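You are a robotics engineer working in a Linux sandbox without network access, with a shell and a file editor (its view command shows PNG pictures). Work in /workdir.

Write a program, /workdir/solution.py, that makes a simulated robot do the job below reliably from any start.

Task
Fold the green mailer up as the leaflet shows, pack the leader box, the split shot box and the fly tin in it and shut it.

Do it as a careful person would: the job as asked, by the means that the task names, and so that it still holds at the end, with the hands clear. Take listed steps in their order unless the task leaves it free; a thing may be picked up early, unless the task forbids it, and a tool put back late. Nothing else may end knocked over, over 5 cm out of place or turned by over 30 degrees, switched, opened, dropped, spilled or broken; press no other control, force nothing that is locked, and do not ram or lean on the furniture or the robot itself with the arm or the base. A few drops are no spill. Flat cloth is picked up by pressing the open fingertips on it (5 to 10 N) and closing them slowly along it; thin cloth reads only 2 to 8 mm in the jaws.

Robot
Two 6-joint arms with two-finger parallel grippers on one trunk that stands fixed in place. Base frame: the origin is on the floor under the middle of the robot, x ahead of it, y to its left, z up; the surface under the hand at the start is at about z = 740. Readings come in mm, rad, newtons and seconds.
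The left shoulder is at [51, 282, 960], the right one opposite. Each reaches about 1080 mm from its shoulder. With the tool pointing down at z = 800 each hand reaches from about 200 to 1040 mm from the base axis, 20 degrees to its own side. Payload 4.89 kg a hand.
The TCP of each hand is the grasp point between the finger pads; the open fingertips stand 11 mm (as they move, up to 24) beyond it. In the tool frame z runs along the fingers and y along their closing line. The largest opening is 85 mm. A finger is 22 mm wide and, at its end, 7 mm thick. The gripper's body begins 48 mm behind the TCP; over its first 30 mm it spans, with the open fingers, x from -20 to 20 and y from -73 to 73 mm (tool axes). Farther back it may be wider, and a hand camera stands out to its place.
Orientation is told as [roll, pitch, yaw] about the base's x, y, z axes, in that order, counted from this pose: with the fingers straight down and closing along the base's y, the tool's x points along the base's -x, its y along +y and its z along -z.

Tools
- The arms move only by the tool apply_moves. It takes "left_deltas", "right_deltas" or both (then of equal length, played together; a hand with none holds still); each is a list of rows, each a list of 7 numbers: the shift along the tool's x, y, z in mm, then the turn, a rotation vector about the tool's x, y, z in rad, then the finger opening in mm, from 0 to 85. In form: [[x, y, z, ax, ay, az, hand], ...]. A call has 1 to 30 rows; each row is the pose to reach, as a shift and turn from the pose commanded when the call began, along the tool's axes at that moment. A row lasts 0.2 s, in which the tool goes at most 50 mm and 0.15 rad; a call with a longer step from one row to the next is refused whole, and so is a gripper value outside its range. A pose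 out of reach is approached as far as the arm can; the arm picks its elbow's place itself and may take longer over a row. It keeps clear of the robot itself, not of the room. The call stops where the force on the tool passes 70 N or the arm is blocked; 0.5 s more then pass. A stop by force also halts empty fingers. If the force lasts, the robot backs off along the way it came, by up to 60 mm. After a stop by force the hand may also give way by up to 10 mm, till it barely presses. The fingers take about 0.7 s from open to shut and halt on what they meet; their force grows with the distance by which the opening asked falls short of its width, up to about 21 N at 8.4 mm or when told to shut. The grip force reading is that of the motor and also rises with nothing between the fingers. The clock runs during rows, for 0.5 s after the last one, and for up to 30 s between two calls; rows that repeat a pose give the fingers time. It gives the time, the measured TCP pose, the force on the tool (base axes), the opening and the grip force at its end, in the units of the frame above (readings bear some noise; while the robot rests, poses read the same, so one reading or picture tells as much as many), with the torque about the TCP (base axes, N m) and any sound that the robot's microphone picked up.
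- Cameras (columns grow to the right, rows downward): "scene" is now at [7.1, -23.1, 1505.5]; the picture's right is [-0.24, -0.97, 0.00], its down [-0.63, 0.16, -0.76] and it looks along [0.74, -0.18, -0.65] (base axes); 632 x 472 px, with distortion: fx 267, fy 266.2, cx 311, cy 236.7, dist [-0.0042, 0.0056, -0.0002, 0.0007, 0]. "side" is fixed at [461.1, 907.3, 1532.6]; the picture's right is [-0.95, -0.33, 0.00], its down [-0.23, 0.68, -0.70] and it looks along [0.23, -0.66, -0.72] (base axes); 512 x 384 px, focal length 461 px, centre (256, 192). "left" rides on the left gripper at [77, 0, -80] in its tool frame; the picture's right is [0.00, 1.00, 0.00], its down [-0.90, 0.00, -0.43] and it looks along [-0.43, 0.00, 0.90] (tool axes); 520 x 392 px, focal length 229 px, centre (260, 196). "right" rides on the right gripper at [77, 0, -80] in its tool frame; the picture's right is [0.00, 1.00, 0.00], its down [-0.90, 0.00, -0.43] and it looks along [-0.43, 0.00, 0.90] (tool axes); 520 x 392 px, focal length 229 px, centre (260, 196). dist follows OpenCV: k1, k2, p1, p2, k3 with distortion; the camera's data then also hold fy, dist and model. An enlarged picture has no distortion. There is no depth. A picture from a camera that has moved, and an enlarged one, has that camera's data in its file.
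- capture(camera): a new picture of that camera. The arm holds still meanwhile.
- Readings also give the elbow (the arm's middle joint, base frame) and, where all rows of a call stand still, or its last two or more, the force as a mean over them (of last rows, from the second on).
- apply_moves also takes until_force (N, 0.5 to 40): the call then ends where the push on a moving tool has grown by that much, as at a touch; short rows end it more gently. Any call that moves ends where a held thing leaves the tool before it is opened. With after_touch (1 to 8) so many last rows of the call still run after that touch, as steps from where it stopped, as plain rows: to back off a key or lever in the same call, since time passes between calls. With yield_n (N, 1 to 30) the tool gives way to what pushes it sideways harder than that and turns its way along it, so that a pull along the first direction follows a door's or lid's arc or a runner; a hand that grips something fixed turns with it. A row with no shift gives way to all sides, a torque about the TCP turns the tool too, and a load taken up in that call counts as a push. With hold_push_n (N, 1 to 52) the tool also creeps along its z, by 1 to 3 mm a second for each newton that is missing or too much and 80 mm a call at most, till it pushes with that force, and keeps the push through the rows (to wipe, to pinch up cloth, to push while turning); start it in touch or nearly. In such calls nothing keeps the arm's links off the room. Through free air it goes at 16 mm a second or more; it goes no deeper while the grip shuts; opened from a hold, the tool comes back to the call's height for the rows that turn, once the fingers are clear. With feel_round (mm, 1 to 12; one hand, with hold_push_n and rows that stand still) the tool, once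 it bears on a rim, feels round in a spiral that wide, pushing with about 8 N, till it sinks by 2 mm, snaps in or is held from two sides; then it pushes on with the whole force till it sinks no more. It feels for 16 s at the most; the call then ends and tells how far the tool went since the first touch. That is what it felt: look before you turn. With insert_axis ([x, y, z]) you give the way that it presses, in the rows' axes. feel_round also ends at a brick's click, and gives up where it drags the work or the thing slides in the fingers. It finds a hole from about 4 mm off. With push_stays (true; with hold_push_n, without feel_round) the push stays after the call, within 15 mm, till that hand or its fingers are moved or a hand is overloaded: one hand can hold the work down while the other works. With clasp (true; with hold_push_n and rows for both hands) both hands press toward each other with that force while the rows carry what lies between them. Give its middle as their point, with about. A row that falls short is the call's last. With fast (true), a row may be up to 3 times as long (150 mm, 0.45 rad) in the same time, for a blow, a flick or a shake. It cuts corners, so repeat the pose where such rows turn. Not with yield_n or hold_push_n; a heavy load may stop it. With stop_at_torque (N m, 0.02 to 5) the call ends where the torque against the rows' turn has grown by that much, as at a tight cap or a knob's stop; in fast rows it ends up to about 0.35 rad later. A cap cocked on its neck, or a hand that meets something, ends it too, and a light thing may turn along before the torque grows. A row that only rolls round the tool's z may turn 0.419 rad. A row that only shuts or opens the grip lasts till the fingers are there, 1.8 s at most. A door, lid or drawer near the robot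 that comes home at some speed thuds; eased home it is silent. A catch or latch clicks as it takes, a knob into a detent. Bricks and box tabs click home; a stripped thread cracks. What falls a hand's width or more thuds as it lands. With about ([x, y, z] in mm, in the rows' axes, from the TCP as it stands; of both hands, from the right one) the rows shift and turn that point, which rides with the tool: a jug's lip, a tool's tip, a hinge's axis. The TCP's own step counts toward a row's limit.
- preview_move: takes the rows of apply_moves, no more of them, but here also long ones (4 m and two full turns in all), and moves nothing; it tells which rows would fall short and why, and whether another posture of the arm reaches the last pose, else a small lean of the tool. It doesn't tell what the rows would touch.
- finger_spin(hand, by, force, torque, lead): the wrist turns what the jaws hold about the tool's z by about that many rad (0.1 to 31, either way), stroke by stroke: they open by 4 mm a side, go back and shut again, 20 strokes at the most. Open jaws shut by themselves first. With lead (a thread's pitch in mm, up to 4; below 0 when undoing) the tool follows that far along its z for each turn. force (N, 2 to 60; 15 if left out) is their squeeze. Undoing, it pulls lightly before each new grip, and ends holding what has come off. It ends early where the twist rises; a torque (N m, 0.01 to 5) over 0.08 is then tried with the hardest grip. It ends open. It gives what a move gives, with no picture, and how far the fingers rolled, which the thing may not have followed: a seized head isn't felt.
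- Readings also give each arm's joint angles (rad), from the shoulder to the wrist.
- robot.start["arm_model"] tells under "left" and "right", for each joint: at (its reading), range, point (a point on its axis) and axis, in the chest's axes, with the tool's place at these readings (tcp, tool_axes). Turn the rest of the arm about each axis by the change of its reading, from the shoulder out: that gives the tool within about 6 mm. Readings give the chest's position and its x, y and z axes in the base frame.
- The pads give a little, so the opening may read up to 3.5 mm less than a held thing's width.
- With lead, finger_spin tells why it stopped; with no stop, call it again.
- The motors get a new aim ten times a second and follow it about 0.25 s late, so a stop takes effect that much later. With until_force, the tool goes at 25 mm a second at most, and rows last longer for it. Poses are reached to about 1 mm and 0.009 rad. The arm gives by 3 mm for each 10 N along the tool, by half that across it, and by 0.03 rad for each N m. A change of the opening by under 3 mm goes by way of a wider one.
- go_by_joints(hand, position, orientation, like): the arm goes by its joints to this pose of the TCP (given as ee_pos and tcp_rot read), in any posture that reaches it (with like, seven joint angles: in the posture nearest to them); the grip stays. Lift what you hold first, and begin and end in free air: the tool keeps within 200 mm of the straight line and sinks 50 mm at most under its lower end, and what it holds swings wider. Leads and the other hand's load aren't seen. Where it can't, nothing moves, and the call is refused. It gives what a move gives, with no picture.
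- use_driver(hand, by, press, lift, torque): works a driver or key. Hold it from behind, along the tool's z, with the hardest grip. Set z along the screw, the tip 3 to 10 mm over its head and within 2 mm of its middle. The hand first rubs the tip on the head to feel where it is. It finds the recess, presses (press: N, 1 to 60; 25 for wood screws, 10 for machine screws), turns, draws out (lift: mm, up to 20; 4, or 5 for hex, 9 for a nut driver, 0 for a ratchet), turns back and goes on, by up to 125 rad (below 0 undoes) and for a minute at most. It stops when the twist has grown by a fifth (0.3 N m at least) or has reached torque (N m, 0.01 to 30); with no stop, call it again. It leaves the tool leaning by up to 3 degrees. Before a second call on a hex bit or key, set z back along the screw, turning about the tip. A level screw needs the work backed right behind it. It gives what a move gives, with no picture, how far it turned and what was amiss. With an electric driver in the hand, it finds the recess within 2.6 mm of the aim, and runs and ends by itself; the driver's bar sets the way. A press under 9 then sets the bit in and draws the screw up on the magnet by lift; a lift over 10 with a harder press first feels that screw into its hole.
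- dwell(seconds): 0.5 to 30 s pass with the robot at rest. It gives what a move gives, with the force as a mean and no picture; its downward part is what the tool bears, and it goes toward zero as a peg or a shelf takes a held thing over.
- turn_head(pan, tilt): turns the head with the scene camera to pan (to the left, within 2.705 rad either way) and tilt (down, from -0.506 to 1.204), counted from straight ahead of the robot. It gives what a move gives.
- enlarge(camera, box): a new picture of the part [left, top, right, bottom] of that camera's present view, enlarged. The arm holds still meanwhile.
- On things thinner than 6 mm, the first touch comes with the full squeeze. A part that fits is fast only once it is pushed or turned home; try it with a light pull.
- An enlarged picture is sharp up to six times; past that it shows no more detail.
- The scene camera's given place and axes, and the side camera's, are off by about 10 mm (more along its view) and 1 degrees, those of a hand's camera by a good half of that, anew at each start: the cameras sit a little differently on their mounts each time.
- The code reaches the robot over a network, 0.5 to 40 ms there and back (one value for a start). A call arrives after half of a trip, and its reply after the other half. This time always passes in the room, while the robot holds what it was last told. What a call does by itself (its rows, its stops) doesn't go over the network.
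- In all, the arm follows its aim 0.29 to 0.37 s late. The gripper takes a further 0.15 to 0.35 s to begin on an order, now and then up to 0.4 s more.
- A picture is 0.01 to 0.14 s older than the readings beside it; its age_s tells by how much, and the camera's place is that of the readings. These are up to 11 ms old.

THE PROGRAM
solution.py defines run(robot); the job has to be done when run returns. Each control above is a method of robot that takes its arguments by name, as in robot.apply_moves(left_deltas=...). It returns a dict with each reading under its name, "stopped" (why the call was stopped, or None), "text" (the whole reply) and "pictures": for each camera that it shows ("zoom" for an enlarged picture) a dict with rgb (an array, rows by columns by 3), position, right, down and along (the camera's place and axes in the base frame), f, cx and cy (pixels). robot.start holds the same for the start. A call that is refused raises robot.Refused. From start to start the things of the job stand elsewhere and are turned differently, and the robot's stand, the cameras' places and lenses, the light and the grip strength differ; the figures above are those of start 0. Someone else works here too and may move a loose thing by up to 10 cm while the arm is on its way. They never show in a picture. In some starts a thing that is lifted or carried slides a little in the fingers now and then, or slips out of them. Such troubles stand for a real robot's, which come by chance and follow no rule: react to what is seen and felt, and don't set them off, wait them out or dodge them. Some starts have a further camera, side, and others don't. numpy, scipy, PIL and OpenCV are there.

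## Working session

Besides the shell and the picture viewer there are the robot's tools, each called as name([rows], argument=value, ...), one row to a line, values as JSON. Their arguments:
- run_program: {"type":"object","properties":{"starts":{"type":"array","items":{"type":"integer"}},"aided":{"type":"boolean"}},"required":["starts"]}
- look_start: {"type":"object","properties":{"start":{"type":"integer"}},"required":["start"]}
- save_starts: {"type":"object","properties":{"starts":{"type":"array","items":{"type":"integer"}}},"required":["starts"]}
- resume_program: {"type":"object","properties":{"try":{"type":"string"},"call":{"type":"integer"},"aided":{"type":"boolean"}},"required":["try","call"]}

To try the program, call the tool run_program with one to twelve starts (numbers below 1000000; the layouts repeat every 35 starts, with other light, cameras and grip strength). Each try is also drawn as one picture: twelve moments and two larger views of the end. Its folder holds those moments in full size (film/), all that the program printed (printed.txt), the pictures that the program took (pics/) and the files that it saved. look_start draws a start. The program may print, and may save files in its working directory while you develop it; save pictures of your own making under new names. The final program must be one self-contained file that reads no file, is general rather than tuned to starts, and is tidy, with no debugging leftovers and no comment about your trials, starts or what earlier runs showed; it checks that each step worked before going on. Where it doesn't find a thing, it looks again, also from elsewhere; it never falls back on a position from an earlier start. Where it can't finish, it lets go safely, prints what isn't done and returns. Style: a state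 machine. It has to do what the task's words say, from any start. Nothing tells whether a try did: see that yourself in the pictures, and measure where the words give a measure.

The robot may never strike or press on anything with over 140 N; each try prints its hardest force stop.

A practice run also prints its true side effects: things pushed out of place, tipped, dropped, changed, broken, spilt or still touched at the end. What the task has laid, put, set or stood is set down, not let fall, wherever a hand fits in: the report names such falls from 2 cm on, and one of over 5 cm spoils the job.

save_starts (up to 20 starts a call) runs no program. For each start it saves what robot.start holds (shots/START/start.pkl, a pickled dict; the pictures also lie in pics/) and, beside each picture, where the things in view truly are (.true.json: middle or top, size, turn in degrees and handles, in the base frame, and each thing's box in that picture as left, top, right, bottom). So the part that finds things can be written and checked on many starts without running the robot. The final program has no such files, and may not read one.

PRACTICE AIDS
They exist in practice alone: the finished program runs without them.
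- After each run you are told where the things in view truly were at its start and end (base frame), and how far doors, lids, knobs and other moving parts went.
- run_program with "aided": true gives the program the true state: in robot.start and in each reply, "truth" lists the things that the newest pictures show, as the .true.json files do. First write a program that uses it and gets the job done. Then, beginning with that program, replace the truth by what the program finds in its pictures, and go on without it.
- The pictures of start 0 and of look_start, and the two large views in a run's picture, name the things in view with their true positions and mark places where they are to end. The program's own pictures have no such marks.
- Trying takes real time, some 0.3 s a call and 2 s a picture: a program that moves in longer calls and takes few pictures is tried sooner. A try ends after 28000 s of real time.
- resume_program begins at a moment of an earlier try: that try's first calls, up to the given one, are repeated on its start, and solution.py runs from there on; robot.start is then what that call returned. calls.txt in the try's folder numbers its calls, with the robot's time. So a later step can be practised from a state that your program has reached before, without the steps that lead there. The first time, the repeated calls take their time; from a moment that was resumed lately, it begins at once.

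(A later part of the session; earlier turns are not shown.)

```bash
cd /workdir; cat dev/p4_job.py
```

```text
# ---------------------------------------------------------------- the job

def blend(at, stations, values):
    return vec(*(np.interp(at, stations, column) for column in zip(*values)))


class Job:
    def __init__(self, robot):
        self.robot = robot
        self.hands = Hands(robot)
        self.eyes = Eyes(robot, self.hands)
        self.mailer = self.bench = self.goal = self.route = None
        self.things = {}

    @property
    def place(self):
        return self.mailer.place

    @property
    def angles(self):
        return self.mailer.angles

    # -- moves in the mailer's frame

    def go(self, paths, step=45.0, spin=0.14):
        world = {hand: [placed(self.place, pose) for pose in path] for hand, path in paths.items()}
        if not self.hands.move(world, step, spin):
            raise Failure("a hand was held up on its way")

    def at(self, hand):
        return placed(np.linalg.inv(self.place), self.hands.aimed[hand])

    def really_at(self, hand):
        return placed(np.linalg.inv(self.place), self.hands.measured(hand))

    def felt(self, hand):
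        return self.place[:3, :3].T @ self.hands.force(hand)

    def travel(self, targets, height=100.0):
        """Up, across and down to each hand's pose."""
        paths = {}
        for hand, pose in targets.items():
            now = self.at(hand)
            paths[hand] = [shifted(now, max(0, height - now.tip[2]) * Z), shifted(pose, max(0, height - pose.tip[2]) * Z), pose]
        return self.go(paths)

    @staticmethod
    def standing(u, v, axes, gap, height):
        """The pose whose lowest fingertip corner is at that height."""
        return Pose(vec(u, v, height + reach_toward(axes, -Z, gap)), axes, gap)

    @staticmethod
    def aside(hand):
        return Pose(vec(SIDE[hand] * 220, -50, 130), aim(Z, -Y), 0)

    @staticmethod
    def lookout(hand):
        s = SIDE[hand]
        return Pose(vec(s * 180, -70, 240), aim((0.25 * s, -0.1, 1), (s, -0.45, 0)), 85)

    def local(self, pose):
        return placed(np.linalg.inv(self.place), pose)

    @staticmethod
    def home(hand):
        return Pose(vec(480, -SIDE[hand] * 340, 1150), TOOL_DOWN, 85)

    def go_home(self):
        self.hands.move({hand: [self.home(hand)] for hand in HANDS})

    def viewpoint(self, hand, target, distance, axes):
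        """The pose from which a hand's camera looks straight at the target."""
        seat = self.eyes.seats[hand]
        return Pose(target - axes @ (seat[:3, 3] + distance * seat[:3, 2] - tip_length(85) * Z), axes, 85)

    def view(self, camera, margin=30):
        return self.eyes.view(camera, widened(np.vstack(self.mailer.outlines()), margin))

    def overview(self):
        self.go_home()
        return self.eyes.view("scene", Chart((400, -800), (1200, 640), 20).points().reshape(-1, 3))

    def find_things(self, view):
        edge, end = find_table(view)
        for name in THINGS:
            lying, match = find_thing(view, name, Chart((edge, end), (1060, 580), 2.0))
            if match > 0.25:
                self.things[name] = lying

    def survey(self):
        view = self.overview()
        mailer, match = locate_mailer(view, {})
        if match < 0.7:
            raise Failure("the flat mailer is not to be seen")
        self.mailer = fit_edges(mailer, [view], (15, 8, 4, 3))
        if self.goal is None:
            hand = nearer_hand(self.place[:2, 3])
            self.hands.move({hand: [self.viewpoint(hand, carry(self.place, BLANK_MIDDLE), 400, TOOL_DOWN)]})
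            self.mailer = fit_edges(self.mailer, [view, self.view(hand, 60)], (30, 20, 12, 8, 5, 3, 3), cameras=("scene", hand))
        self.find_things(view)
        self.bench = Bench(view, self.mailer, self.things)
        self.eyes.bare_table = self.bench.bare
        if self.goal is None:
            self.goal = self.bench.workplace()
        self.route = self.bench.slide_path(self.mailer, self.goal, self.things)

    def slide(self):
        """Slides the blank over the table between the fingertips of both hands."""
        def caging(part, play, height):
            return {hand: [self.local(Pose(vec(*tip, TABLE_Z + height), TOOL_DOWN, 0)) for tip in nook_tips(part, nook, play)]
                    for hand, nook in zip(HANDS, cage)}

        cage, stations = self.bench.stroke(self.route)
        if len(stations) < 2:
            raise Failure("the blank lies out of reach")
        self.go(caging(stations[:1], 14, 100))
        self.go(caging(stations[:1], 14, 12))
        self.go(caging(stations[:1], 14, -2), step=6)
        self.go(caging(stations, 1.5, -2), step=7)
        self.go(caging(stations[-1:], 8, 4), step=6)
        self.go(caging(stations[-1:], 8, 100))

    def calibrate(self):
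        """Finds how the cameras sit on their mounts from views of the flat blank."""
        self.go_home()
        views = [self.view("scene")]
        for hand, s in SIDE.items():
            for wrist, camera in ((Z, (s, 0.1, 0)), ((0.25 * s, -0.1, 1), (s, -0.45, 0)), ((0, -0.3, 1), -Y), ((0.2 * s, 0, 1), (-s, -0.1, 0))):
                self.go({hand: [self.viewpoint(hand, BLANK_MIDDLE, 330, aim(wrist, camera))] * 3, HAND[-s]: [self.local(self.home(HAND[-s]))]})
                views.append(self.view(hand))
            self.go_home()
        self.mailer = fit_edges(self.mailer, views, (20, 12, 8, 5, 3, 3, 2), cameras=CAMERAS)
        return views

    def observe(self):
        self.travel({hand: self.lookout(hand) for hand in HANDS})
        return [self.view(camera) for camera in CAMERAS]

    def bear_down(self, hand, force):
        now = self.at(hand)
        self.go({hand: [pressing(self.standing(*now.tip[:2], now.axes, now.gap, CARD), -force * Z)]}, step=6)

    def let_up(self, hand):
        now = self.at(hand)
        self.go({hand: [self.standing(*self.really_at(hand).tip[:2], now.axes, now.gap, 12)]}, step=12)

    def bent(self, changes):
        return {**self.angles, **changes}

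    @staticmethod
    def beside_edge(name, offset):
        panel = PANELS[name]
        return Pose(vec(*panel.hinge[:2], 8) + offset + panel.outward * (panel.length + PAD_HALF_WIDTH + 8), aim(Z, panel.outward), 0)

    def rub_up(self, hand, name, offset, squeeze, angle):
        """Presses a fingertip against a flat panel's edge and rubs it up along its arc."""
        panel = PANELS[name]
        outward, length, axes = panel.outward, panel.length, aim(Z, panel.outward)

        def on_arc(a, radius):
            c, s = cos_sin(a)
            return Pose(hinge + outward * (radius * c + PAD_HALF_WIDTH) + Z * (radius * s - 1.3), axes, 0)

        hinge = panel.hinge + offset
        for attempt in range(3):
            bite = 2.5
            self.go({hand: [on_arc(0, length + 8), on_arc(0, length - bite)]}, step=4)
            for _ in range(4):
                missing = squeeze + 2 * attempt - self.felt(hand) @ outward
                if missing < 2:
                    break
                bite += np.clip(missing / 2.2, 1, 5)
                self.go({hand: [on_arc(0, length - bite)] * 2}, step=3)
            error = (self.really_at(hand).tip - hinge) @ outward - PAD_HALF_WIDTH - length
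            hinge, bite = hinge + error * outward, bite + error
            self.go({hand: [on_arc(a, length - bite) for a in (*steps(0, 9, 1.5), *steps(9, 30, 3.5))]})
            follows = self.felt(hand) @ outward > 2
            self.go({hand: [on_arc(a, length - np.interp(a, [30, 70], [bite, 2])) for a in steps(30, angle, 5)]})
            self.go({hand: [on_arc(angle - 8, length + 12)] + [on_arc(a, length + 16) for a in steps(angle - 8, 20, 20)]})
            if follows:
                return
        raise Failure(f"the {name} does not come up off the table")

    def scoop(self, name, offset, radius, angle, lean):
        """A fingertip under a panel that is hinged on the table, leaning away from its crease."""
        panel = PANELS[name]
        c, s = cos_sin(lean)
        axes = aim(s * panel.outward + c * Z, panel.outward)
        c, s = cos_sin(angle)
        corner = panel.hinge + offset + panel.outward * (radius * c + CARD / 2 * s) + Z * (radius * s - CARD / 2 * c)
        tip = corner + PAD_HALF_WIDTH * axes[:, 0]
        return Pose(vec(*tip[:2], max(tip[2], 1 + reach_toward(axes, -Z))), axes, 0)

    def raise_front_wall(self):
        name, offset = "front wall", -25 * X
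        self.travel({"left": self.beside_edge(name, offset), "right": self.standing(-10, 20, aim((0, 0.5, 1), -Y), 70, 12)})
        self.bear_down("right", 38)
        self.rub_up("left", name, offset, 14, 60)

        def under(a, radius=52):
            return self.scoop(name, offset, radius, a, np.interp(a, [10, 40], [20, 35]))

        self.go({"left": [under(5, 80), under(8, 66), under(8, 55)] + [under(a) for a in steps(8, 152, 7)]})
        self.hands.wait(9)
        self.go({"left": [under(a) for a in steps(152, 70, 12)] + [under(60, 90)]})
        self.let_up("right")

    def raise_back_wall(self):
        name = "right back ear"
        self.travel({"left": self.aside("left"), "right": shifted(self.beside_edge(name, 0), 100 * Z)})
        self.travel({"right": self.beside_edge(name, 0), "left": self.standing(0, 12, aim((0, -0.4, 1), -Y), 70, 12)})
        self.bear_down("left", 35)
        self.rub_up("right", name, 0, 8, 60)
        self.go({"right": [self.scoop(name, 0, 62, 5, 15), self.scoop(name, 0, 50, 8, 15)]
                 + [self.scoop(name, 0, 40, a, np.interp(a, [10, 40], [15, 30])) for a in steps(0, 92, 8)]
                 + [self.scoop(name, 0, 45, 50, 30), self.scoop(name, 0, 70, 45, 30)]})

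        def on_ear(wall, ear, slant, gap, back=0.0):
            c, s = cos_sin(slant)
            grip = Pose(vec(117, 72, CARD / 2) + back * vec(c, s, 0), aim((c, s, 0), -Y), gap)
            return placed(panel_frames({"back wall": wall, name: ear})[name], grip)

        def swung(wall, gap=0):
            return on_ear(wall, np.interp(wall, [0, 90, 135, 150], [48, 5, -10, -22]), np.interp(wall, [0, 80], [15, 45]), gap)

        self.go({"right": [on_ear(0, 45, 15, 20, 45)]})
        self.go({"right": [swung(0, 16)]}, step=10)
        self.go({"right": [swung(0)] * 2})
        self.go({"right": [swung(a) for a in steps(0, 85, 5)]})
        self.let_up("left")
        now = self.at("left")
        self.go({"left": [shifted(now, (0, -15, 90)), shifted(now, (-240, -60, 110))]})
        self.go({"right": [swung(a) for a in steps(85, 150, 5)]})
        self.hands.wait(9)
        self.go({"right": [swung(a) for a in steps(150, 86, 8)]})
        self.go({"right": [swung(86, 20)] * 2 + [on_ear(86, 5, 45, 20, 60)]})

    def fold_ears(self, hand):
        s, other = SIDE[hand], HAND[-SIDE[hand]]
        leans = {"back": ([0, 50, 140], [(1.1 * s, 0, 1), (0.9 * s, -0.35, 1), (0.3 * s, -0.4, 1)]),
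                 "front": ([0, 90, 140], [(0.3 * s, -0.45, 1), (0.52 * s, -0.1, 1), (0.45 * s, 0.05, 1)])}

        def pushing(end, a):
            name, height = f"{hand} {end} ear", np.interp(a, [20, 100, 153], [63, 75, 64])
            pose = touching(self.bent({name: a}), name, (s * 127, height if end == "back" else -height), aim(blend(a, *leans[end]), -Y))
            return shifted(pose, max(0, 7 + reach_toward(pose.axes, -Z) - pose.tip[2]) * Z)

        first = pushing("back", -35)
        self.travel({hand: shifted(first, (s * 45, 0, 20)), other: self.standing(-s * 175, -5, aim((0, -0.1, 1), -Y), 76, 12)})
        self.bear_down(other, 35)
        for end in ("back", "front"):
            if end == "front":
                self.travel({hand: pushing(end, -35)}, height=85)
            self.go({hand: [pushing(end, a) for a in steps(-40, 153, 8)]})
            self.hands.wait(9)
            self.go({hand: [pushing(end, a) for a in steps(153, 65, 12)]})
        self.let_up(other)

    def straighten_walls(self):
        def on_front(a):
            return touching({"front wall": a}, "front wall", (-40, -104), aim((-0.2, -0.6, 1), -Y))

        def on_back(a):
            return touching({"back wall": a}, "left lid wing", (-126, 170), aim((-1.2, 0.1, 1), -Y))

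        self.travel({"left": on_front(60), "right": self.standing(175, -5, aim((0, -0.1, 1), -Y), 76, 12)})
        self.bear_down("right", 25)
        self.go({"left": [on_front(a) for a in steps(60, 95, 6)]})
        self.hands.wait(3)
        self.go({"left": [on_front(a) for a in steps(95, 70, 4)]})
        self.travel({"left": shifted(on_back(110), -60 * X)}, height=85)
        self.go({"left": [shifted(on_back(62), -60 * X), on_back(62)] + [on_back(a) for a in steps(62, 97, 4)]})
        self.hands.wait(3)
        self.go({"left": [on_back(a) for a in steps(97, 75, 3)] + [shifted(on_back(75), -60 * X), self.aside("left")]})
        self.let_up("right")

    def hold_base(self, hand, pose):
        """Takes one hand to a pose while the other holds the base down."""
        s, other = SIDE[hand], HAND[-SIDE[hand]]
        self.travel({hand: pose, other: self.standing(-s * 35, 2, aim((-0.08 * s, -0.1, 1), (-0.3 * s, -1, 0)), 0, 12)})
        self.bear_down(other, 30)

    def raise_side(self, hand):
        s = SIDE[hand]
        inner, outer, offset = hand + " inner wall", hand + " outer wall", -20 * Y
        self.hold_base(hand, self.beside_edge(inner, offset))
        self.rub_up(hand, inner, offset, 9, 70)

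        def raised(wall, gap=0, back=0.0):
            grip = Pose(vec(s * (206 + back - min(wall / 12, 4.5)), 0, CARD / 2), aim((s, -0.3, 0), -Y), gap)
            return placed(panel_frames({outer: wall, inner: np.interp(wall, [0, 90], [45, 4])})[inner], grip)

        mouth = shifted(raised(0, 30), (s * 7, 0, -8))
        self.go({hand: [shifted(self.at(hand), 25 * Z), shifted(mouth, (s * 45, 0, 28))]})
        self.go({hand: [mouth]}, step=12)
        self.go({hand: [raised(0, gap) for gap in (20, 8, 0, 0)]})
        self.go({hand: [raised(a) for a in steps(0, 91, 6)]})
        self.hands.wait(2)
        self.go({hand: [raised(a) for a in steps(91, 48, 10)]})
        self.go({hand: [raised(48, 30)] * 2 + [raised(48, 30, 45)]})
        self.let_up(HAND[-s])

    def crease_top(self, hand):
        s, outer = SIDE[hand], hand + " outer wall"

        def on_top(wall, slope, ahead, force=0.0, off=0.0):
            """The fingers' flat end lies across the crease at the head of the outer wall."""
            c, sin = cos_sin(slope)
            normal, across = vec(s * c, 0, sin), vec(-s * sin, 0, c)
            axes = aim(normal - 0.15 * Y, -across)
            crease = carry(panel_frames({outer: wall})[outer], PANELS[hand + " wall top"].hinge - 10 * Y)
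            tip = crease + (CARD / 2 + off + reach_toward(axes, -normal)) * normal + ahead * across
            return pressing(Pose(tip, axes, 0), -force * normal)

        self.hold_base(hand, on_top(35, 48, -8, off=75))
        self.go({hand: [on_top(35, 48, -8, off=15)] + [on_top(a, 48, -8) for a in steps(35, 85, 8)] + [on_top(88, 40, 3)]})
        self.go({hand: [on_top(90, 35, 3, 8)] + [on_top(90, a, 3, 17) for a in steps(30, 98, 4)]})
        self.hands.wait(8)
        self.go({hand: [on_top(90, 95, 3, off=5), on_top(90, 80, 0, off=70)]}, step=10)
        self.go({hand: [self.aside(hand)]})
        self.let_up(HAND[-s])

    def roll_side(self, hand):
        s = SIDE[hand]
        face = PANELS["right outer wall"].hinge[0] + CARD / 2

        def astride(out, height, lean, gap):
            """The outer finger's tip so far outside the upright wall; the other finger reaches over it."""
            c, sin = cos_sin(lean)
            return Pose(vec(s * (face + out - gap / 2 * c), 0, height + gap / 2 * sin), aim((s * sin, -0.5, c), -Y), gap)

        self.hold_base(hand, astride(75, 130, 10, 60))
        self.go({hand: [astride(75, 45, 35, 60)]})
        self.go({hand: [astride(0, 48, 35, 60)] + [astride(0, 48, lean, 40 + lean * 4 / 7) for lean in steps(35, 0, 5)]}, step=10)
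        self.go({hand: [astride(0, 30, 0, 36)]}, step=5)
        self.hands.wait(4)
        self.go({hand: [astride(0, 27, 0, gap) for gap in steps(36, 12, 4)]})
        self.go({hand: [shifted(astride(0, z, 0, 10), gap=0) for z in (27, 27, 24, 21, 18, 18)]})
        self.hands.wait(2)
        self.go({hand: [shifted(astride(0, z, 0, 10), gap=24) for z in (18, 18, 85)]})

    def seat_tab(self, hand):
        s = SIDE[hand]
        top = Pose(vec(s * 96, -8, 65.5), aim((0, -0.1, 1), s * X), 0)
        self.go({hand: [shifted(top, 20 * Z)] * 2})
        self.go({hand: [pressing(top, -22 * Z)]}, step=4)
        self.hands.wait(1)
        self.go({hand: [shifted(top, 20 * Z)]}, step=10)
        self.go({hand: [self.aside(hand)]})
        self.let_up(HAND[-s])

    def steady(self, hand):
        """Stands two fingertips on the top of that hand's side wall."""
        s = SIDE[hand]
        axes = aim((0.36 * s, 0, 1), s * X)
        pose = Pose(vec(s * 98.2, -17, 66) + 5 * axes[:, 0], axes, 50)
        self.travel({hand: shifted(pose, 10 * Z)})
        self.go({hand: [pressing(pose, -30 * Z)]}, step=5)

    def unsteady(self, hand):
        self.go({hand: [shifted(self.really_at(hand), 12 * Z, self.at(hand).gap)]}, step=8)
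        self.go({hand: [shifted(self.at(hand), (SIDE[hand] * 40, -20, 30))]})

    def fold_wing(self, hand):
        s, name = SIDE[hand], hand + " lid wing"

        def pushing(a):
            wrist = blend(a, [0, 70, 150], [(1.2 * s, 0.1, 1), (s, -0.5, 1), (0.4 * s, -1.1, 1)])
            lid = np.interp(a, [0, 30, 150], [0, 4, -4])
            return touching(self.bent({name: a, "lid": lid}), name, (s * 128, 172), aim(wrist, -Y))

        self.steady(HAND[-s])
        self.go({hand: [shifted(pushing(-35), (s * 70, -60, 0)), shifted(pushing(-35), s * 60 * X), pushing(-35)]})
        self.go({hand: [pushing(a) for a in steps(-35, 160, 8)]})
        self.hands.wait(9)
        self.go({hand: [pushing(a) for a in steps(160, 65, 12)] + [self.aside(hand)]})
        self.unsteady(HAND[-s])

    @staticmethod
    def spanning(hand, point, finger, lean, gap):
        """The jaws open along v with one fingertip, the near (1) or the far (-1), at a point."""
        c, s = cos_sin(lean)
        return Pose(point + finger * gap / 2 * vec(0, c, s), aim((0, -s, c), SIDE[hand] * X), gap)

    def on_lid(self, name, spot, lid, flap):
        return carry(panel_frames(self.bent({"lid": lid, "tuck flap": flap}))[name], (*spot, 0))

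    def fold_flap(self, hand):
        s, name = SIDE[hand], "tuck flap"
        sag = 90 - self.angles["back wall"]

        def pinching(flap, gap, back=0.0):
            grip = Pose(vec(s * 10, 250 + back, CARD / 2), aim(Y, s * X), gap)
            return placed(panel_frames(self.bent({"lid": -flap / 16, name: flap}))[name], grip)

        def pushing(flap, lean, gap):
            return self.spanning(hand, self.on_lid(name, (s * 10, 250), -5, flap), -1, lean, gap)

        self.steady(HAND[-s])
        self.travel({hand: pinching(0, 50, 40)}, height=245)
        self.go({hand: [pinching(0, 50)]}, step=12)
        self.go({hand: [pinching(0, gap) for gap in (30, 15, 0, 0, 0)]})
        self.go({hand: [pinching(a, 0) for a in steps(0, 80, 5)]})
        self.hands.wait(4)
        self.go({hand: [pushing(80, 75 - sag, gap) for gap in steps(3, 50, 6)]})
        self.go({hand: [pushing(80, lean, 50) for lean in steps(75 - sag, 30, 6)] + [pushing(a, 30, 50) for a in steps(80, 120, 6)]})
        self.hands.wait(6)
        self.go({hand: [pushing(a, 30, 50) for a in steps(120, 45, 10)] + [shifted(pushing(45, 30, 50), 40 * Z)]})
        self.go({hand: [self.lookout(hand)]})
        self.unsteady(HAND[-s])

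    def shut_lid(self, hand):
        s = SIDE[hand]
        level = 180 - self.angles["back wall"]

        def tucking(slope, flap, slack=1.0):
            """The near finger holds the flap in while the far one lies against the lid."""
            lean = np.interp(slope, [24, 60], [26, 0])
            near, far = (self.on_lid(name, (s * 10, v), level - slope, flap) for name, v in (("tuck flap", 245), ("lid", 200)))
            c, sin = cos_sin(slope)
            gap = (far - near) @ (0, sin, c) / cos_sin(slope + lean)[1]
            return self.spanning(hand, near, 1, lean, gap + slack)

        def closing(slope, lean, gap):
            return self.spanning(hand, self.on_lid("lid", (s * 10, 180), level - slope, 0), -1, lean, gap)

        self.steady(HAND[-s])
        self.travel({hand: shifted(tucking(level, 45, 25), 25 * Z)}, height=235)
        self.go({hand: [tucking(level, a, 25) for a in steps(39, 116, 6)]})
        self.go({hand: [tucking(level, 116, slack) for slack in steps(25, 1, 6)] + [tucking(a, 116) for a in steps(level, 24, 3)]})
        self.go({hand: [closing(24, lean, gap) for lean, gap in ((22, 44), (16, 49), (10, 54), (4, 60))]})
        self.go({hand: [closing(a, 4, 60) for a in steps(24, 0, 3)] + [pressing(closing(0, 4, 60), -12 * Z)]}, step=4)
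        self.hands.wait(12)
        self.go({hand: [shifted(closing(0, 4, 60), 30 * Z)]}, step=8)
        self.travel({hand: self.lookout(hand)}, height=230)
        self.unsteady(HAND[-s])
        self.hands.wait(5)

    def grasp(self, name):
        """The hand, and the frame of the thing with its y away from the hand's camera, for taking it off the table."""
        thing, lying = THINGS[name], self.things[name]
        hand = nearer_hand(lying[:2, 3])
        obstacles = np.vstack([self.mailer.rim(RIM_CUT, RIM_POINT[RIM_CUT])]
                              + [thing_outline(*other) for other in self.things.items() if other[0] != name])
        ways = [lying @ frame(turn(Z, a)) for a in range(90, 450, 180 if thing.length > thing.width else 10)]
        return hand, min(ways, key=lambda way: self.bench.awkwardness(hand, placed(way, self.grip(name, 24)), obstacles))

    def grip(self, name, slack):
        return shifted(self.standing(0, -4, aim((0, -0.29, 1), -Y), 0, THINGS[name].grip), gap=THINGS[name].width + slack)

    def look_closely(self, hand, name, margin):
        """Finds a thing anew with a hand's camera. Tells whether it was there."""
        middle = self.things[name][:2, 3]
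        chart = Chart(middle - margin, middle + margin, margin / 150)
        lying, match = find_thing(self.eyes.view(hand, widened(self.things[name][:3, 3] + 9 * Z, margin)), name, chart)
        if match > 0.4:
            self.things[name] = lying
        return match > 0.4

    def pick_up(self, name):
        for _ in range(5):
            hand, way = self.grasp(name)
            self.travel({hand: shifted(self.local(placed(way, self.grip(name, 24))), 95 * Z)})
            if not (self.look_closely(hand, name, 160) and self.look_closely(hand, name, 65)):
                self.find_things(self.overview())
            elif np.linalg.norm((self.things[name] - way)[:2, 3]) < 25:
                break
        else:
            raise Failure(f"the {name} is not to be found")
        hand, way = self.grasp(name)
        grips = [self.local(placed(way, self.grip(name, slack))) for slack in (24, 10, 0, -12, -12)]
        self.go({hand: [shifted(grips[0], 30 * Z)]})
        self.go({hand: grips}, step=10)
        self.go({hand: [shifted(grips[-1], 23 * Z)]}, step=10)
        return hand

    def park(self, name):
        spot = self.bench.parking_spot(name, self.things, self.route)
        hand = self.pick_up(name)
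        laid = self.local(placed(spot, self.grip(name, -12)))
        self.go({hand: [shifted(laid, 23 * Z)]}, step=25)
        self.go({hand: [laid] + [shifted(laid, gap=laid.gap + 30)] * 3}, step=10)
        self.go({hand: [shifted(self.at(hand), 100 * Z)]})
        self.things[name] = spot @ frame(turn(Z, 90))

    def pack(self, name):
        thing = THINGS[name]
        edge = vec(-thing.high_side * thing.width / 2, 0, 0)
        tilt = turn(Y, -17 * thing.high_side)
        laid = placed(frame(tilt, vec(*thing.berth, CARD + 0.5) + edge - tilt @ edge), self.grip(name, -12))
        back = -laid.axes[:, 2] * (1, 0.3, 1)
        hand = self.pick_up(name)
        self.travel({hand: Pose(vec(SIDE[hand] * 250, -40, 100), laid.axes, laid.gap)}, height=25)
        self.travel({hand: shifted(laid, 20 * Z + 70 * back)})
        self.go({hand: [shifted(laid, 20 * Z), laid]}, step=10)
        self.go({hand: [shifted(laid, gap=thing.width + 6)] * 3})
        self.go({hand: [shifted(laid, by, thing.width + 6) for by in (10 * Z, 10 * Z + 85 * back)]}, step=12)
```

```bash
cd /workdir; cat dev/p3_bench.py; echo ------; cat dev/shim.py; echo ------; cat dev/run_a.txt; echo -----; cat dev/mk.sh dev/last.sh; echo ----; cat dev/ld.py
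```

```text
# ---------------------------------------------------------------- room on the table

SHOULDERS = {"left": vec(60, 420), "right": vec(60, -420)}
REACH = 890.0
BLANK_MIDDLE = vec(0, 40, 0)
WORK_HALF_WIDTH = 280.0

# Inner corners of the blank's outline, each with the outward directions of its two edges; opposite ones cage it.
Nook = namedtuple("Nook", "corner normals")
CAGES = [(Nook(vec(-s * 141, -52.7), np.array([(-s, 0), (0, -1)])), Nook(vec(s * u, v), np.array([(s, 0), (s * du, dv)])))[::order]
         for s in (-1, 1) for order in (-1, 1) for u, v, du, dv in ((141, 52.7, 0, 1), (87.1, 207.5, 0.34, 0.94))]


def nearer_hand(point):
    return "left" if point[1] > 0 else "right"


def hand_balls(pose):
    """Middles and radii of balls that together enclose a hand."""
    half = pose.gap / 2
    balls = np.array([(0, half + 1, 8, 10), (0, half + 3, 28, 12), (0, half + 18, 55, 18), (0, 50, 88, 25),
                      (0, 0, 110, 45), (0, 0, 170, 45), (0, 0, 230, 55), (80, 0, 125, 30), (-40, 0, 125, 25)])
    balls = np.vstack([balls * (1, side, -1, 1) for side in (-1, 1)])
    return pose.tip + balls[:, :3] @ pose.axes.T, balls[:, 3]


def travel_of(change):
    """About how far the blank's rim goes between two stations."""
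    return np.linalg.norm(change * (1, 1, 4))


def blank_points(stations, points):
    """Points of the flat blank at each station: the x and y of its middle and its yaw."""
    c, s = cos_sin(stations[:, 2:])
    u, v = (np.reshape(points, (-1, 3)) - BLANK_MIDDLE).T[:2]
    return stations[:, None, :2] + np.dstack([c * u - s * v, s * u + c * v])


def nook_tips(stations, nook, play):
    """Where shut upright fingertips stand in a nook at each station."""
    c, s = cos_sin(stations[:, 2:])
    u, v = nook.normals.T
    normals = np.dstack([c * u - s * v, s * u + c * v])
    offsets = np.linalg.solve(normals, abs(normals) @ [[PAD_HALF_WIDTH], [PAD_THICKNESS]] + play)
    return blank_points(stations, (*nook.corner, 0))[:, 0] + offsets[..., 0]


class Bench:
    """The table as surveyed: its near edge, its right end and the room left by what is not part of the job."""

    def __init__(self, view, mailer, things):
        self.edge, self.end = find_table(view)
        top = (TABLE.x > self.edge + 20) & (TABLE.y > self.end + 20)
        top &= TABLE.distance(TABLE.cover(mailer.outlines())) > 10
        top &= TABLE.distance(TABLE.cover([thing_outline(*thing) for thing in things.items()])) > 35
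        self.room = TABLE.distance(np.any([TABLE.y < self.end] + patches(find_clutter(view) & top, 120), axis=0))
        self.bare = TABLE.points()[top & (self.room > 20)][::7]

    def room_at(self, points):
        return sample(self.room, TABLE.cells(points))

    def crowding(self, stations, margin):
        return lack(self.room_at(blank_points(stations, RIM_POINT[RIM_CUT][::3])).min(axis=1), margin)

    def workplace(self):
        """The station at which to fold: square to the robot, on the table, with room for both arms."""
        grid = Chart((self.edge + 120, -150), (800, 100), 5)
        x, y = grid.x.ravel(), grid.y.ravel()
        stations = np.column_stack([x, y, np.full(len(x), -90)])
        cost = (self.crowding(stations, 35) ** 2 + 0.2 * abs(x - 670) + 1.5 * lack(x, self.edge + 150)
                + 0.3 * abs(y) + 3 * lack(y, self.end + 580))
        return stations[np.argmin(cost)]

    def slide_path(self, mailer, goal, things):
        """The stations that take the blank to a spot where it can be turned, and on to the goal."""
        def by_way_of(spot):
            corners = [start, vec(*spot, start[2]), vec(*spot, goal[2]), goal]
            return np.vstack([np.linspace(a, b, int(np.ceil(travel_of(b - a) / 20)), endpoint=False)
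                              for a, b in zip(corners, corners[1:])] + [goal])

        def cost(stations):
            rim = blank_points(stations, RIM_POINT[RIM_CUT][::3])
            met = sum(np.linalg.norm(rim - lying[:2, 3], axis=2).min() < 65 for lying in things.values())
            strain = lack(np.max([self.leeway(cage, stations) for cage in CAGES], axis=0), 20)
            overhang = lack(rim[..., 0].min(), self.edge - 25)
            return (self.crowding(stations, 30) ** 2 + strain ** 2 + 2).sum() + 3 * overhang + 30 * met

        start = vec(*carry(mailer.place, BLANK_MIDDLE)[:2], goal[2] + wrapped(mailer.yaw - goal[2]))
        spots = Chart((self.edge + 150, -220), (765, 120), 20)
        return min(map(by_way_of, [start[:2], goal[:2], *zip(spots.x.ravel(), spots.y.ravel())]), key=cost)

    def leeway(self, cage, stations):
        """By how much, at each station, both fingertips of a cage are within reach, on the table and uncrossed."""
        left, right = tips = [nook_tips(stations, nook, 10) for nook in cage]
        return np.min([left[:, 1] - right[:, 1] - 30, left[:, 0] - self.edge + 15, right[:, 0] - self.edge + 15]
                      + [REACH + 20 - np.linalg.norm(tip - SHOULDERS[hand], axis=1) for hand, tip in zip(HANDS, tips)], axis=0)

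    def stroke(self, stations):
        """The cage in which the hands can follow the stations farthest, and these stations."""
        def extent(cage):
            leeway = self.leeway(cage, stations)
            return np.cumprod(leeway > 0).sum(), leeway.min()

        cage = max(CAGES, key=extent)
        return cage, stations[:extent(cage)[0]]

    @staticmethod
    def needed_room(stations):
        """How far each spot is from the room needed to slide the blank so and to fold it at the end."""
        swept = TABLE.cover([outline for panel in PANELS.values()
                             for outline in blank_points(stations, np.insert(panel.outline, 2, 0, axis=1))])
        return np.minimum(TABLE.distance(swept) - 20, abs(TABLE.y - stations[-1, 1]) - WORK_HALF_WIDTH).astype(np.float32)

    def parking_spot(self, name, things, stations):
        """A free place near a thing that is in the way."""
        now = things[name][:2, 3]
        hand = nearer_hand(now)
        faults = [lack(self.needed_room(stations), 60), lack(self.room, 90), lack(TABLE.x, self.edge + 90),
                  lack(TABLE.y, self.end + 200), lack(REACH, TABLE.away_from(SHOULDERS[hand]))]
        faults += [lack(TABLE.away_from(lying[:2, 3]), 115) for other, lying in things.items() if other != name]
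        best = np.argmin(TABLE.away_from(now) + sum(fault * (5 + fault) for fault in faults))
        return table_frame(TABLE.x.flat[best], TABLE.y.flat[best], -90)

    def in_the_way(self, things, stations):
        needed = self.needed_room(stations)
        return [name for name, lying in things.items() if sample(needed, TABLE.cells(thing_outline(name, lying)[None])).min() < 0]

    def awkwardness(self, hand, pose, obstacles):
        """How badly a pose at the table suits: too near something, too far out, or leaning away from the robot."""
        middles, radii = hand_balls(pose)
        gaps = np.minimum(np.linalg.norm(middles[:, None] - obstacles, axis=2).min(axis=1), self.room_at(middles[None])[0])
        wrist = (pose.tip - 260 * pose.axes[:, 2])[:2]
        return (lack((gaps - radii).min(), 15) ** 2 + 3 * lack(wrist[1], self.end + 170)
                + 3 * lack(REACH, np.linalg.norm(wrist - SHOULDERS[hand])) + 0.5 * np.linalg.norm(wrist - SHOULDERS[hand] / 3))
------

# ================= dev shim
import time
T0=time.time(); LOG=open('log.txt','w')
np.set_printoptions(precision=1, suppress=True, linewidth=200)
def log(*a): print(*a,file=LOG,flush=True)
SHORT={'front wall':'F','back wall':'B','lid':'lid','tuck flap':'T'}
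def short(n): return SHORT.get(n,''.join(w[0] for w in n.split()))
def truth_angles(r): return {t['name'].replace('green mailer ',''):t['now'] for t in r.get('truth',[]) if 'now' in t}
def true_things(r): return {t['name']:table_frame(*t['centre'][:2],t['yaw']) for t in r.get('truth',[]) if t['name'] in THINGS}
class DevRobot:
    def __init__(s,robot): s.r=robot; s.start=robot.start; s.Refused=robot.Refused; s.n=0; s.job=None; s.prev={}; s.last=robot.start; s.pl=true_place(robot.start,np.eye(4)); s.ang=truth_angles(robot.start); s.th=true_things(robot.start)
    def __getattr__(s,name):
        def f(**kw):
            r=getattr(s.r,name)(**kw); s.n+=1
            if 'truth' in r: s.last=r; s.ang.update(truth_angles(r)); s.pl=true_place(r,s.pl); s.th.update(true_things(r))
            if name in('apply_moves','dwell') and s.job is not None and VERBOSE:
                inv=np.linalg.inv(s.pl); out=[]
                for h in HANDS:
                    A=Rotation.from_euler('xyz',r[h+'_tcp_rot']).as_matrix()@TOOL_DOWN
                    tip=carry(inv,vec(*r[h+'_ee_pos'])+tip_length(r[h+'_finger_gap'])*A[:,2]); F=inv[:3,:3]@vec(*r[h+'_ft_force'])
                    if h+'_deltas' in kw: out.append(f"{h[0].upper()}({tip[0]:.0f},{tip[1]:.0f},{tip[2]:.1f})g{r[h+'_finger_gap']:.0f}")
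                    if np.linalg.norm(F)>2 and (h+'_deltas' in kw or np.linalg.norm(F-s.prev.get(h,0))>5): s.prev[h]=F; out.append(f"f{h[0].upper()}({F[0]:.0f},{F[1]:.0f},{F[2]:.0f})")
                extra=[l.replace('; the commanded pose is now the measured one','').replace('the held thing left the tool','HELD')[:160] for l in r['text'].split('\n') if not re.match(r'(time|left_|right_|chest|head pan|stops so far|(left|right) joints allow)',l)]
                log(f" {s.n} t{r['time']:.0f}",*out,'|',s.changes(r),*extra)
            elif 'truth' in r and VERBOSE:
                c=s.changes(r)
                if c: log(f' {s.n} {name} |',c)
            return r
        return f
    def changes(s,r):
        o={short(n):round(a) for n,a in truth_angles(r).items()}
        for t in r.get('truth',[]):
            if t['name']=='green mailer': o['M']=(*map(int,t['centre'][:2]),int(t['yaw']),t['tilt'])
            elif 'foot_top_z' in t and 'leaflet' not in t['name']:
                p=carry(np.linalg.inv(s.pl),t['centre'])
                if t['name'] in THINGS: o[t['name'][:3]]=(*map(int,p.round() if abs(p[0])<110 and abs(p[1])<70 else t['centre']),int(t['yaw']),t['tilt'])
        o={k:v for k,v in o.items() if np.abs(np.subtract(v,s.prev.get(k,0))).max()>1}
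        c=' '.join(f'{k}={v}'.replace(' ','') for k,v in sorted(o.items())); s.prev.update(o); return c
def true_place(r,old):
    T={t['name'].replace('green mailer ',''):t for t in r.get('truth',[])}
    if 'green mailer' not in T: return old
    m=T['green mailer']; F=panel_frames(truth_angles(r)); a=[vec(0,0)]; b=[m['centre'][:2]]
    for n,t in T.items():
        if 'pivot' in t and (PANELS[n].parent=='base' or (n.endswith('top') and PANELS[n].parent in T)):
            a.append(carry(F[n],PANELS[n].hinge)[:2]); b.append(t['pivot'][:2])
    a=np.array(a); b=np.array(b); best=min(m['yaw']+np.linspace(-.45,.45,19),key=lambda y:np.var(b-a@turn(Z,y)[:2,:2].T,0).sum()+.1*(y-m['yaw'])**2)
    return table_frame(*(b-a@turn(Z,best)[:2,:2].T).mean(0),best)
VERBOSE=True
class DevMixin:
    def snap(s,cams=('scene','side'),at=(0,20,40),w=480):
        for cam in cams:
            c=s.eyes.lenses.get(cam) or s.__dict__.get('c_'+cam) or s.robot.capture(camera=cam)['pictures'][cam]
            s.__dict__['c_'+cam]=c
            d=carry(s.place,at)-c['position']; z=d@c['along']; x=c['cx']+c['f']*(d@c['right'])/z; y=c['cy']+c['f']*(d@c['down'])/z
            h=w/2*c['f']/z; H,W=c['rgb'].shape[:2]
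            s.robot.enlarge(camera=cam,box=[int(max(0,x-h)),int(max(0,y-h*.75)),int(min(W,x+h)),int(min(H,y+h*.75))])
import pickle,os,traceback
TAG=['start']; REC=[0]
def perr(m,pl):
    d=np.linalg.inv(pl)@m; return vec(d[0,3],d[1,3],np.degrees(np.arctan2(d[1,0],d[0,0])))
_View=View.__init__
def _keep(s,camera,picture,wood,mounts): _View(s,camera,picture,wood,mounts); s.picture=picture
View.__init__=_keep
_view=Eyes.view
def _rec(s,camera,points):
    v=_view(s,camera,points); R=s.robot; REC[0]+=1
    pic={k:x for k,x in v.picture.items() if k!='rgb'}; pic['png']=cv2.imencode('.png',v.picture['rgb'])[1]; m=R.job.mailer
    pickle.dump(dict(tag=TAG[0],n=R.n,camera=camera,pic=pic,mounts=dict(s.mounts),wood=s.wood[camera],pl=R.pl,ang=dict(R.ang),th=dict(R.th),raw=R.last.get('truth'),belief=m and (m.x,m.y,m.yaw,m.angles),things=dict(R.job.things),hands={h:tuple(s.hands.measured(h)) for h in HANDS}),open(f'v{REC[0]:03d}.pkl','wb'))
    return v
Eyes.view=_rec
class TruthJob(DevMixin,Job):
    def truth(s):
        p=s.robot.pl; s.mailer=Mailer(p[0,3],p[1,3],np.degrees(np.arctan2(p[1,0],p[0,0])),s.robot.ang)
    def observe(s,*a,**k):
        TAG[0]='after '+TAG[0]; Job.observe(s); s.truth()
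        log('>>',TAG[0],vec(s.mailer.x,s.mailer.y,s.mailer.yaw),' '.join(f'{short(k)}={v:.0f}' for k,v in s.angles.items() if abs(v-s.__dict__.setdefault('told',{}).get(k,0))>2.5)); s.told=dict(s.angles)
    def terr(s,n):
        e=perr(s.things[n],s.robot.th[n]); e[2]=wrapped(e[2],180)*(n!='fly tin'); return e
    def survey(s):
        Job.survey(s); log('>> survey',perr(s.place,s.robot.pl),*[f'{n[0]}{s.terr(n)}' for n in s.things if n in s.robot.th],'goal',s.goal[:2],len(s.route))
    def calibrate(s):
        Job.calibrate(s); log('>> calib',perr(s.place,s.robot.pl)); s.truth()
    def look_closely(s,hand,name,margin):
        ok=Job.look_closely(s,hand,name,margin); log('>> close',name,margin,ok,s.terr(name)); s.things[name]=s.robot.th[name]; return True
def begin(robot,cls=TruthJob):
    d=DevRobot(robot)
    if 'left' not in d.start['pictures']: d.start=dict(d.start,pictures={c:d.capture(camera=c)['pictures'][c] for c in CAMERAS[::-1]})
    j=cls(d); d.job=j; return j
def do(j,*names):
    for n in names:
        n=n if isinstance(n,tuple) else (n,)
        log('==',*n,f'real {time.time()-T0:.0f}')
        if n[0]!='observe': TAG[0]=' '.join(map(str,n))
        try: getattr(j,n[0])(*n[1:])
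        except Failure as e: log('>> FAIL',e); j.snap(('scene',)); return False
        except Exception: log('>> CRASH',traceback.format_exc()); return False
    return True
def dump(j,*keys):
    inv=np.linalg.inv(j.robot.pl)
    for t in j.robot.last['truth']:
        if any(k in t['name'] for k in keys): log('   ',t['name'][13:],t.get('now'),*(f"{k}{carry(inv,np.ravel(t[k])[:3])}" for k in ('centre','pivot','handles') if k in t))
def peek(j,hand,at,frm,camera=(0,0,1),w=120):
    """look with a hand camera from frm toward at"""
    at,frm=vec(*at),vec(*frm); A=aim(frm-at,camera)@turn(Y,25.5)
    j.travel({hand:Pose(frm-A@vec(77,0,-80-10.8),A,85)},130)
    c=j.robot.capture(camera=hand)['pictures'][hand]; d=carry(j.place,at)-c['position']; z=d@c['along']; x=c['cx']+c['f']*(d@c['right'])/z; y=c['cy']+c['f']*(d@c['down'])/z; h=w/2*c['f']/z
    j.robot.enlarge(camera=hand,box=[int(x-h),int(y-h*.75),int(x+h),int(y+h*.75)])
def regrip(j,**gaps):
    for h,g in gaps.items(): j.hands.adopt(h,g)
------
def stage0(j):
    j.eyes.turn_head(0,0.85)
    for _ in range(8):
        if not do(j,'survey'): return
        st=j.route; way=j.bench.in_the_way(j.things,st)
        if way: ok=do(j,('park',way[0]))
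        elif np.linalg.norm((st[0]-st[-1])*(1,1,4))>20: ok=do(j,'slide')
        else: return do(j,'calibrate','observe')
        if not ok: return
def run(robot):
    j=begin(robot)
    if not stage0(j): return
    S=[['raise_front_wall'],['raise_back_wall'],[('fold_ears','right')],[('fold_ears','left')],['straighten_walls']]
    for h in ('right','left'): S+=[[('raise_side',h)],[('crease_top',h)],[('roll_side',h),('seat_tab',h)]]
    S+=[[('pack',n)] for n in THINGS]+[[('fold_wing','right')],[('fold_wing','left')],[('fold_flap','left')],[('shut_lid','left')]]
    for s in S[:NST]:
        if not do(j,*s,'observe'): return
-----
#!/bin/bash
# mk.sh: body of run() on stdin
cd /workdir; cat dev/p[0-9]_*.py dev/shim.py > solution.py; cat >> solution.py; python3 -c "import ast;ast.parse(open('solution.py').read())"
#!/bin/bash
# last.sh [cols scale]: log of the newest run and a sheet of its pictures
d=$(ls -d runs/* | sort -V | tail -1); echo $d; cat $d/log.txt | sed -E "s,stopped in row ([0-9]+) .(.)[a-z]* hand.:,\1\2," | cut -c1-${W:-230}
f=$(ls $d/pics/*.png | grep -v /000_ | grep "${G:-zoom}" | sort -V); [ -n "$f" ] && python3 dev/tile.py my/a.png ${1:-3} ${2:-0.8} $f
----
import pickle,glob,time,sys
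exec(open('/workdir/dev/chk.py').read()); np.set_printoptions(precision=1,linewidth=200)
SHORT={'front wall':'F','back wall':'B','lid':'lid','tuck flap':'T'}
def short(n): return SHORT.get(n,''.join(w[0] for w in n.split()))
def perr(m,pl):
    d=np.linalg.inv(pl)@m; return vec(d[0,3],d[1,3],np.degrees(np.arctan2(d[1,0],d[0,0])))
def recs(run): return [pickle.load(open(f,'rb')) for f in sorted(glob.glob(f'/workdir/runs/{run:03d}_*/v*.pkl'))]
def mkview(r,mounts=None):
    pic=dict(r['pic'],rgb=cv2.imdecode(r['pic']['png'],1)); v=View(r['camera'],pic,r['wood'],r['mounts'] if mounts is None else mounts); v.rgb=pic['rgb']; return v
def truem(r): p=r['pl']; return Mailer(p[0,3],p[1,3],np.degrees(np.arctan2(p[1,0],p[0,0])),r['ang'])
def draw(v,m=None,text=''):
    im=v.rgb.copy()
    if m is not None:
        w,_,px,out=m.edges(v)
        if len(w):
            for p,c in zip(px,edge_search(v,px,out,1.5)[1]): cv2.circle(im,tuple(np.int32(p*16).tolist()),24,(255,255,255) if c>.3 else (255,0,255),-1,cv2.LINE_AA,4)
    cv2.putText(im,text,(3,16),0,0.55,(0,255,255),1); return im
def sheet(ims,cols,w=420,h=315,out='/workdir/my/a.png'):
    S=np.zeros((h*-(-len(ims)//cols),w*cols,3),np.uint8)
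    for k,i in enumerate(ims):
        s=min(w/i.shape[1],h/i.shape[0]); i=cv2.resize(i,None,fx=s,fy=s,interpolation=cv2.INTER_AREA)[:h,:w]; S[k//cols*h:,k%cols*w:][:i.shape[0],:i.shape[1]]=i
    cv2.imwrite(out,S[...,::-1])
```

```bash
cd /workdir; ls runs/039_start61 | head -80; grep -n ">>" runs/039_start61/log.txt | cut -c1-260; nproc; free -g
```

```text
calls.txt
film
film.png
log.txt
pics
printed.txt
solution.py
v001.pkl
v002.pkl
v003.pkl
v004.pkl
v005.pkl
v006.pkl
v007.pkl
v008.pkl
v009.pkl
v010.pkl
v011.pkl
v012.pkl
v013.pkl
v014.pkl
v015.pkl
v016.pkl
v017.pkl
v018.pkl
v019.pkl
v020.pkl
v021.pkl
v022.pkl
v023.pkl
v024.pkl
v025.pkl
v026.pkl
v027.pkl
v028.pkl
v029.pkl
v030.pkl
v031.pkl
v032.pkl
v033.pkl
v034.pkl
v035.pkl
v036.pkl
v037.pkl
v038.pkl
v039.pkl
v040.pkl
v041.pkl
v042.pkl
v043.pkl
v044.pkl
v045.pkl
v046.pkl
v047.pkl
v048.pkl
v049.pkl
v050.pkl
v051.pkl
v052.pkl
v053.pkl
v054.pkl
v055.pkl
v056.pkl
v057.pkl
v058.pkl
v059.pkl
v060.pkl
v061.pkl
v062.pkl
v063.pkl
v064.pkl
v065.pkl
v066.pkl
v067.pkl
v068.pkl
v069.pkl
v070.pkl
v071.pkl
v072.pkl
v073.pkl
5:>> survey [ 1.4 -6.1 -0.5] l[1.2 9.2 1. ] f[-5.6  4.1  0. ] s[-5.5  2.2  5.5] goal [669.  10.] 10
8:>> close leader box 160 True [ 3.4 -2.1  1. ]
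9:>> close leader box 65 True [ 3.8 -2.6  0.5]
18:>> survey [ 1.1 -6.2 -0.1] l[7.9 4.6 0. ] f[-5.6  4.1  0. ] s[-4.9  0.1  3.9] goal [669.  10.] 10
21:>> close split shot box 160 True [-1.4  3.5  0.7]
22:>> close split shot box 65 True [-1.1  3.1 -0.1]
31:>> survey [ 1.2 -6.3 -0.1] l[7.9 4.6 0. ] f[-5.6  4.1  0. ] s[-4.6 -4.7  0. ] goal [669.  10.] 10
41:>> survey [ 2.7 -5.5 -0.8] l[7.9 4.6 0. ] f[-5.6  4.1  0. ] s[-4.6 -4.7  0. ] goal [669.  10.] 3
54:>> calib [-0.3  0.8 -0.4]
57:>> after calibrate [631.4   9.2 -88.5] 
74:>> after raise_front_wall [633.4   9.4 -88.5] F=86 lfe=-9 rfe=-9
97:>> after raise_back_wall [630.  11. -86.] B=86 lbe=-8 rbe=5
112:>> after fold_ears right [632.  11. -85.] F=80 B=80 rfe=93 rbe=87
127:>> after fold_ears left [634.  11. -85.] lfe=91 lbe=89
142:>> after straighten_walls [634.  11. -85.] F=86
160:>> after raise_side right [635.1  10.9 -85.5] B=85 row=47 riw=23
172:>> after crease_top right [635.8  10.  -85.5] row=51 rwt=55 riw=26
194:>> after seat_tab right [637.9   9.1 -85. ] riw=47 rfe=87
212:>> after raise_side left [638.7   8.  -85.2] low=46 liw=25 row=40 rbe=79
224:>> after crease_top left [639.8   8.1 -85.2] low=52 lwt=49 lbe=112
246:>> after seat_tab left [641.4   8.4 -85.1] lwt=53 liw=52 lbe=89
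249:>> close leader box 160 True [-0.4  0.8  0. ]
250:>> close leader box 65 True [-0.3  0.2  0. ]
261:>> after pack leader box [641.3   8.6 -85.2] row=45
264:>> close fly tin 160 True [-7.3  7.9  0. ]
265:>> close fly tin 65 True [-7.1 12.   0. ]
276:>> after pack fly tin [640.9   8.9 -85.2] low=40 lbe=78
279:>> close split shot box 160 True [ 1.8 -0.4  0. ]
280:>> close split shot box 65 True [ 2.2 -0.4  0. ]
291:>> after pack split shot box [641.1   8.9 -85.2] row=49
304:>> after fold_wing right [ 634.1   76.1 -103.2] F=75 B=77 lid=31 low=52 liw=48 lfe=92 lbe=89 llw=-15 rlw=5
316:>> after fold_wing left [ 638.    79.  -100.5] B=54 lid=47 llw=-11 row=46 rbe=87
321:>> FAIL a hand was held up on its way
2
               total        used        free      shared  buff/cache   available
Mem:               3           0           3           0           0           3
Swap:              0           0           0
```

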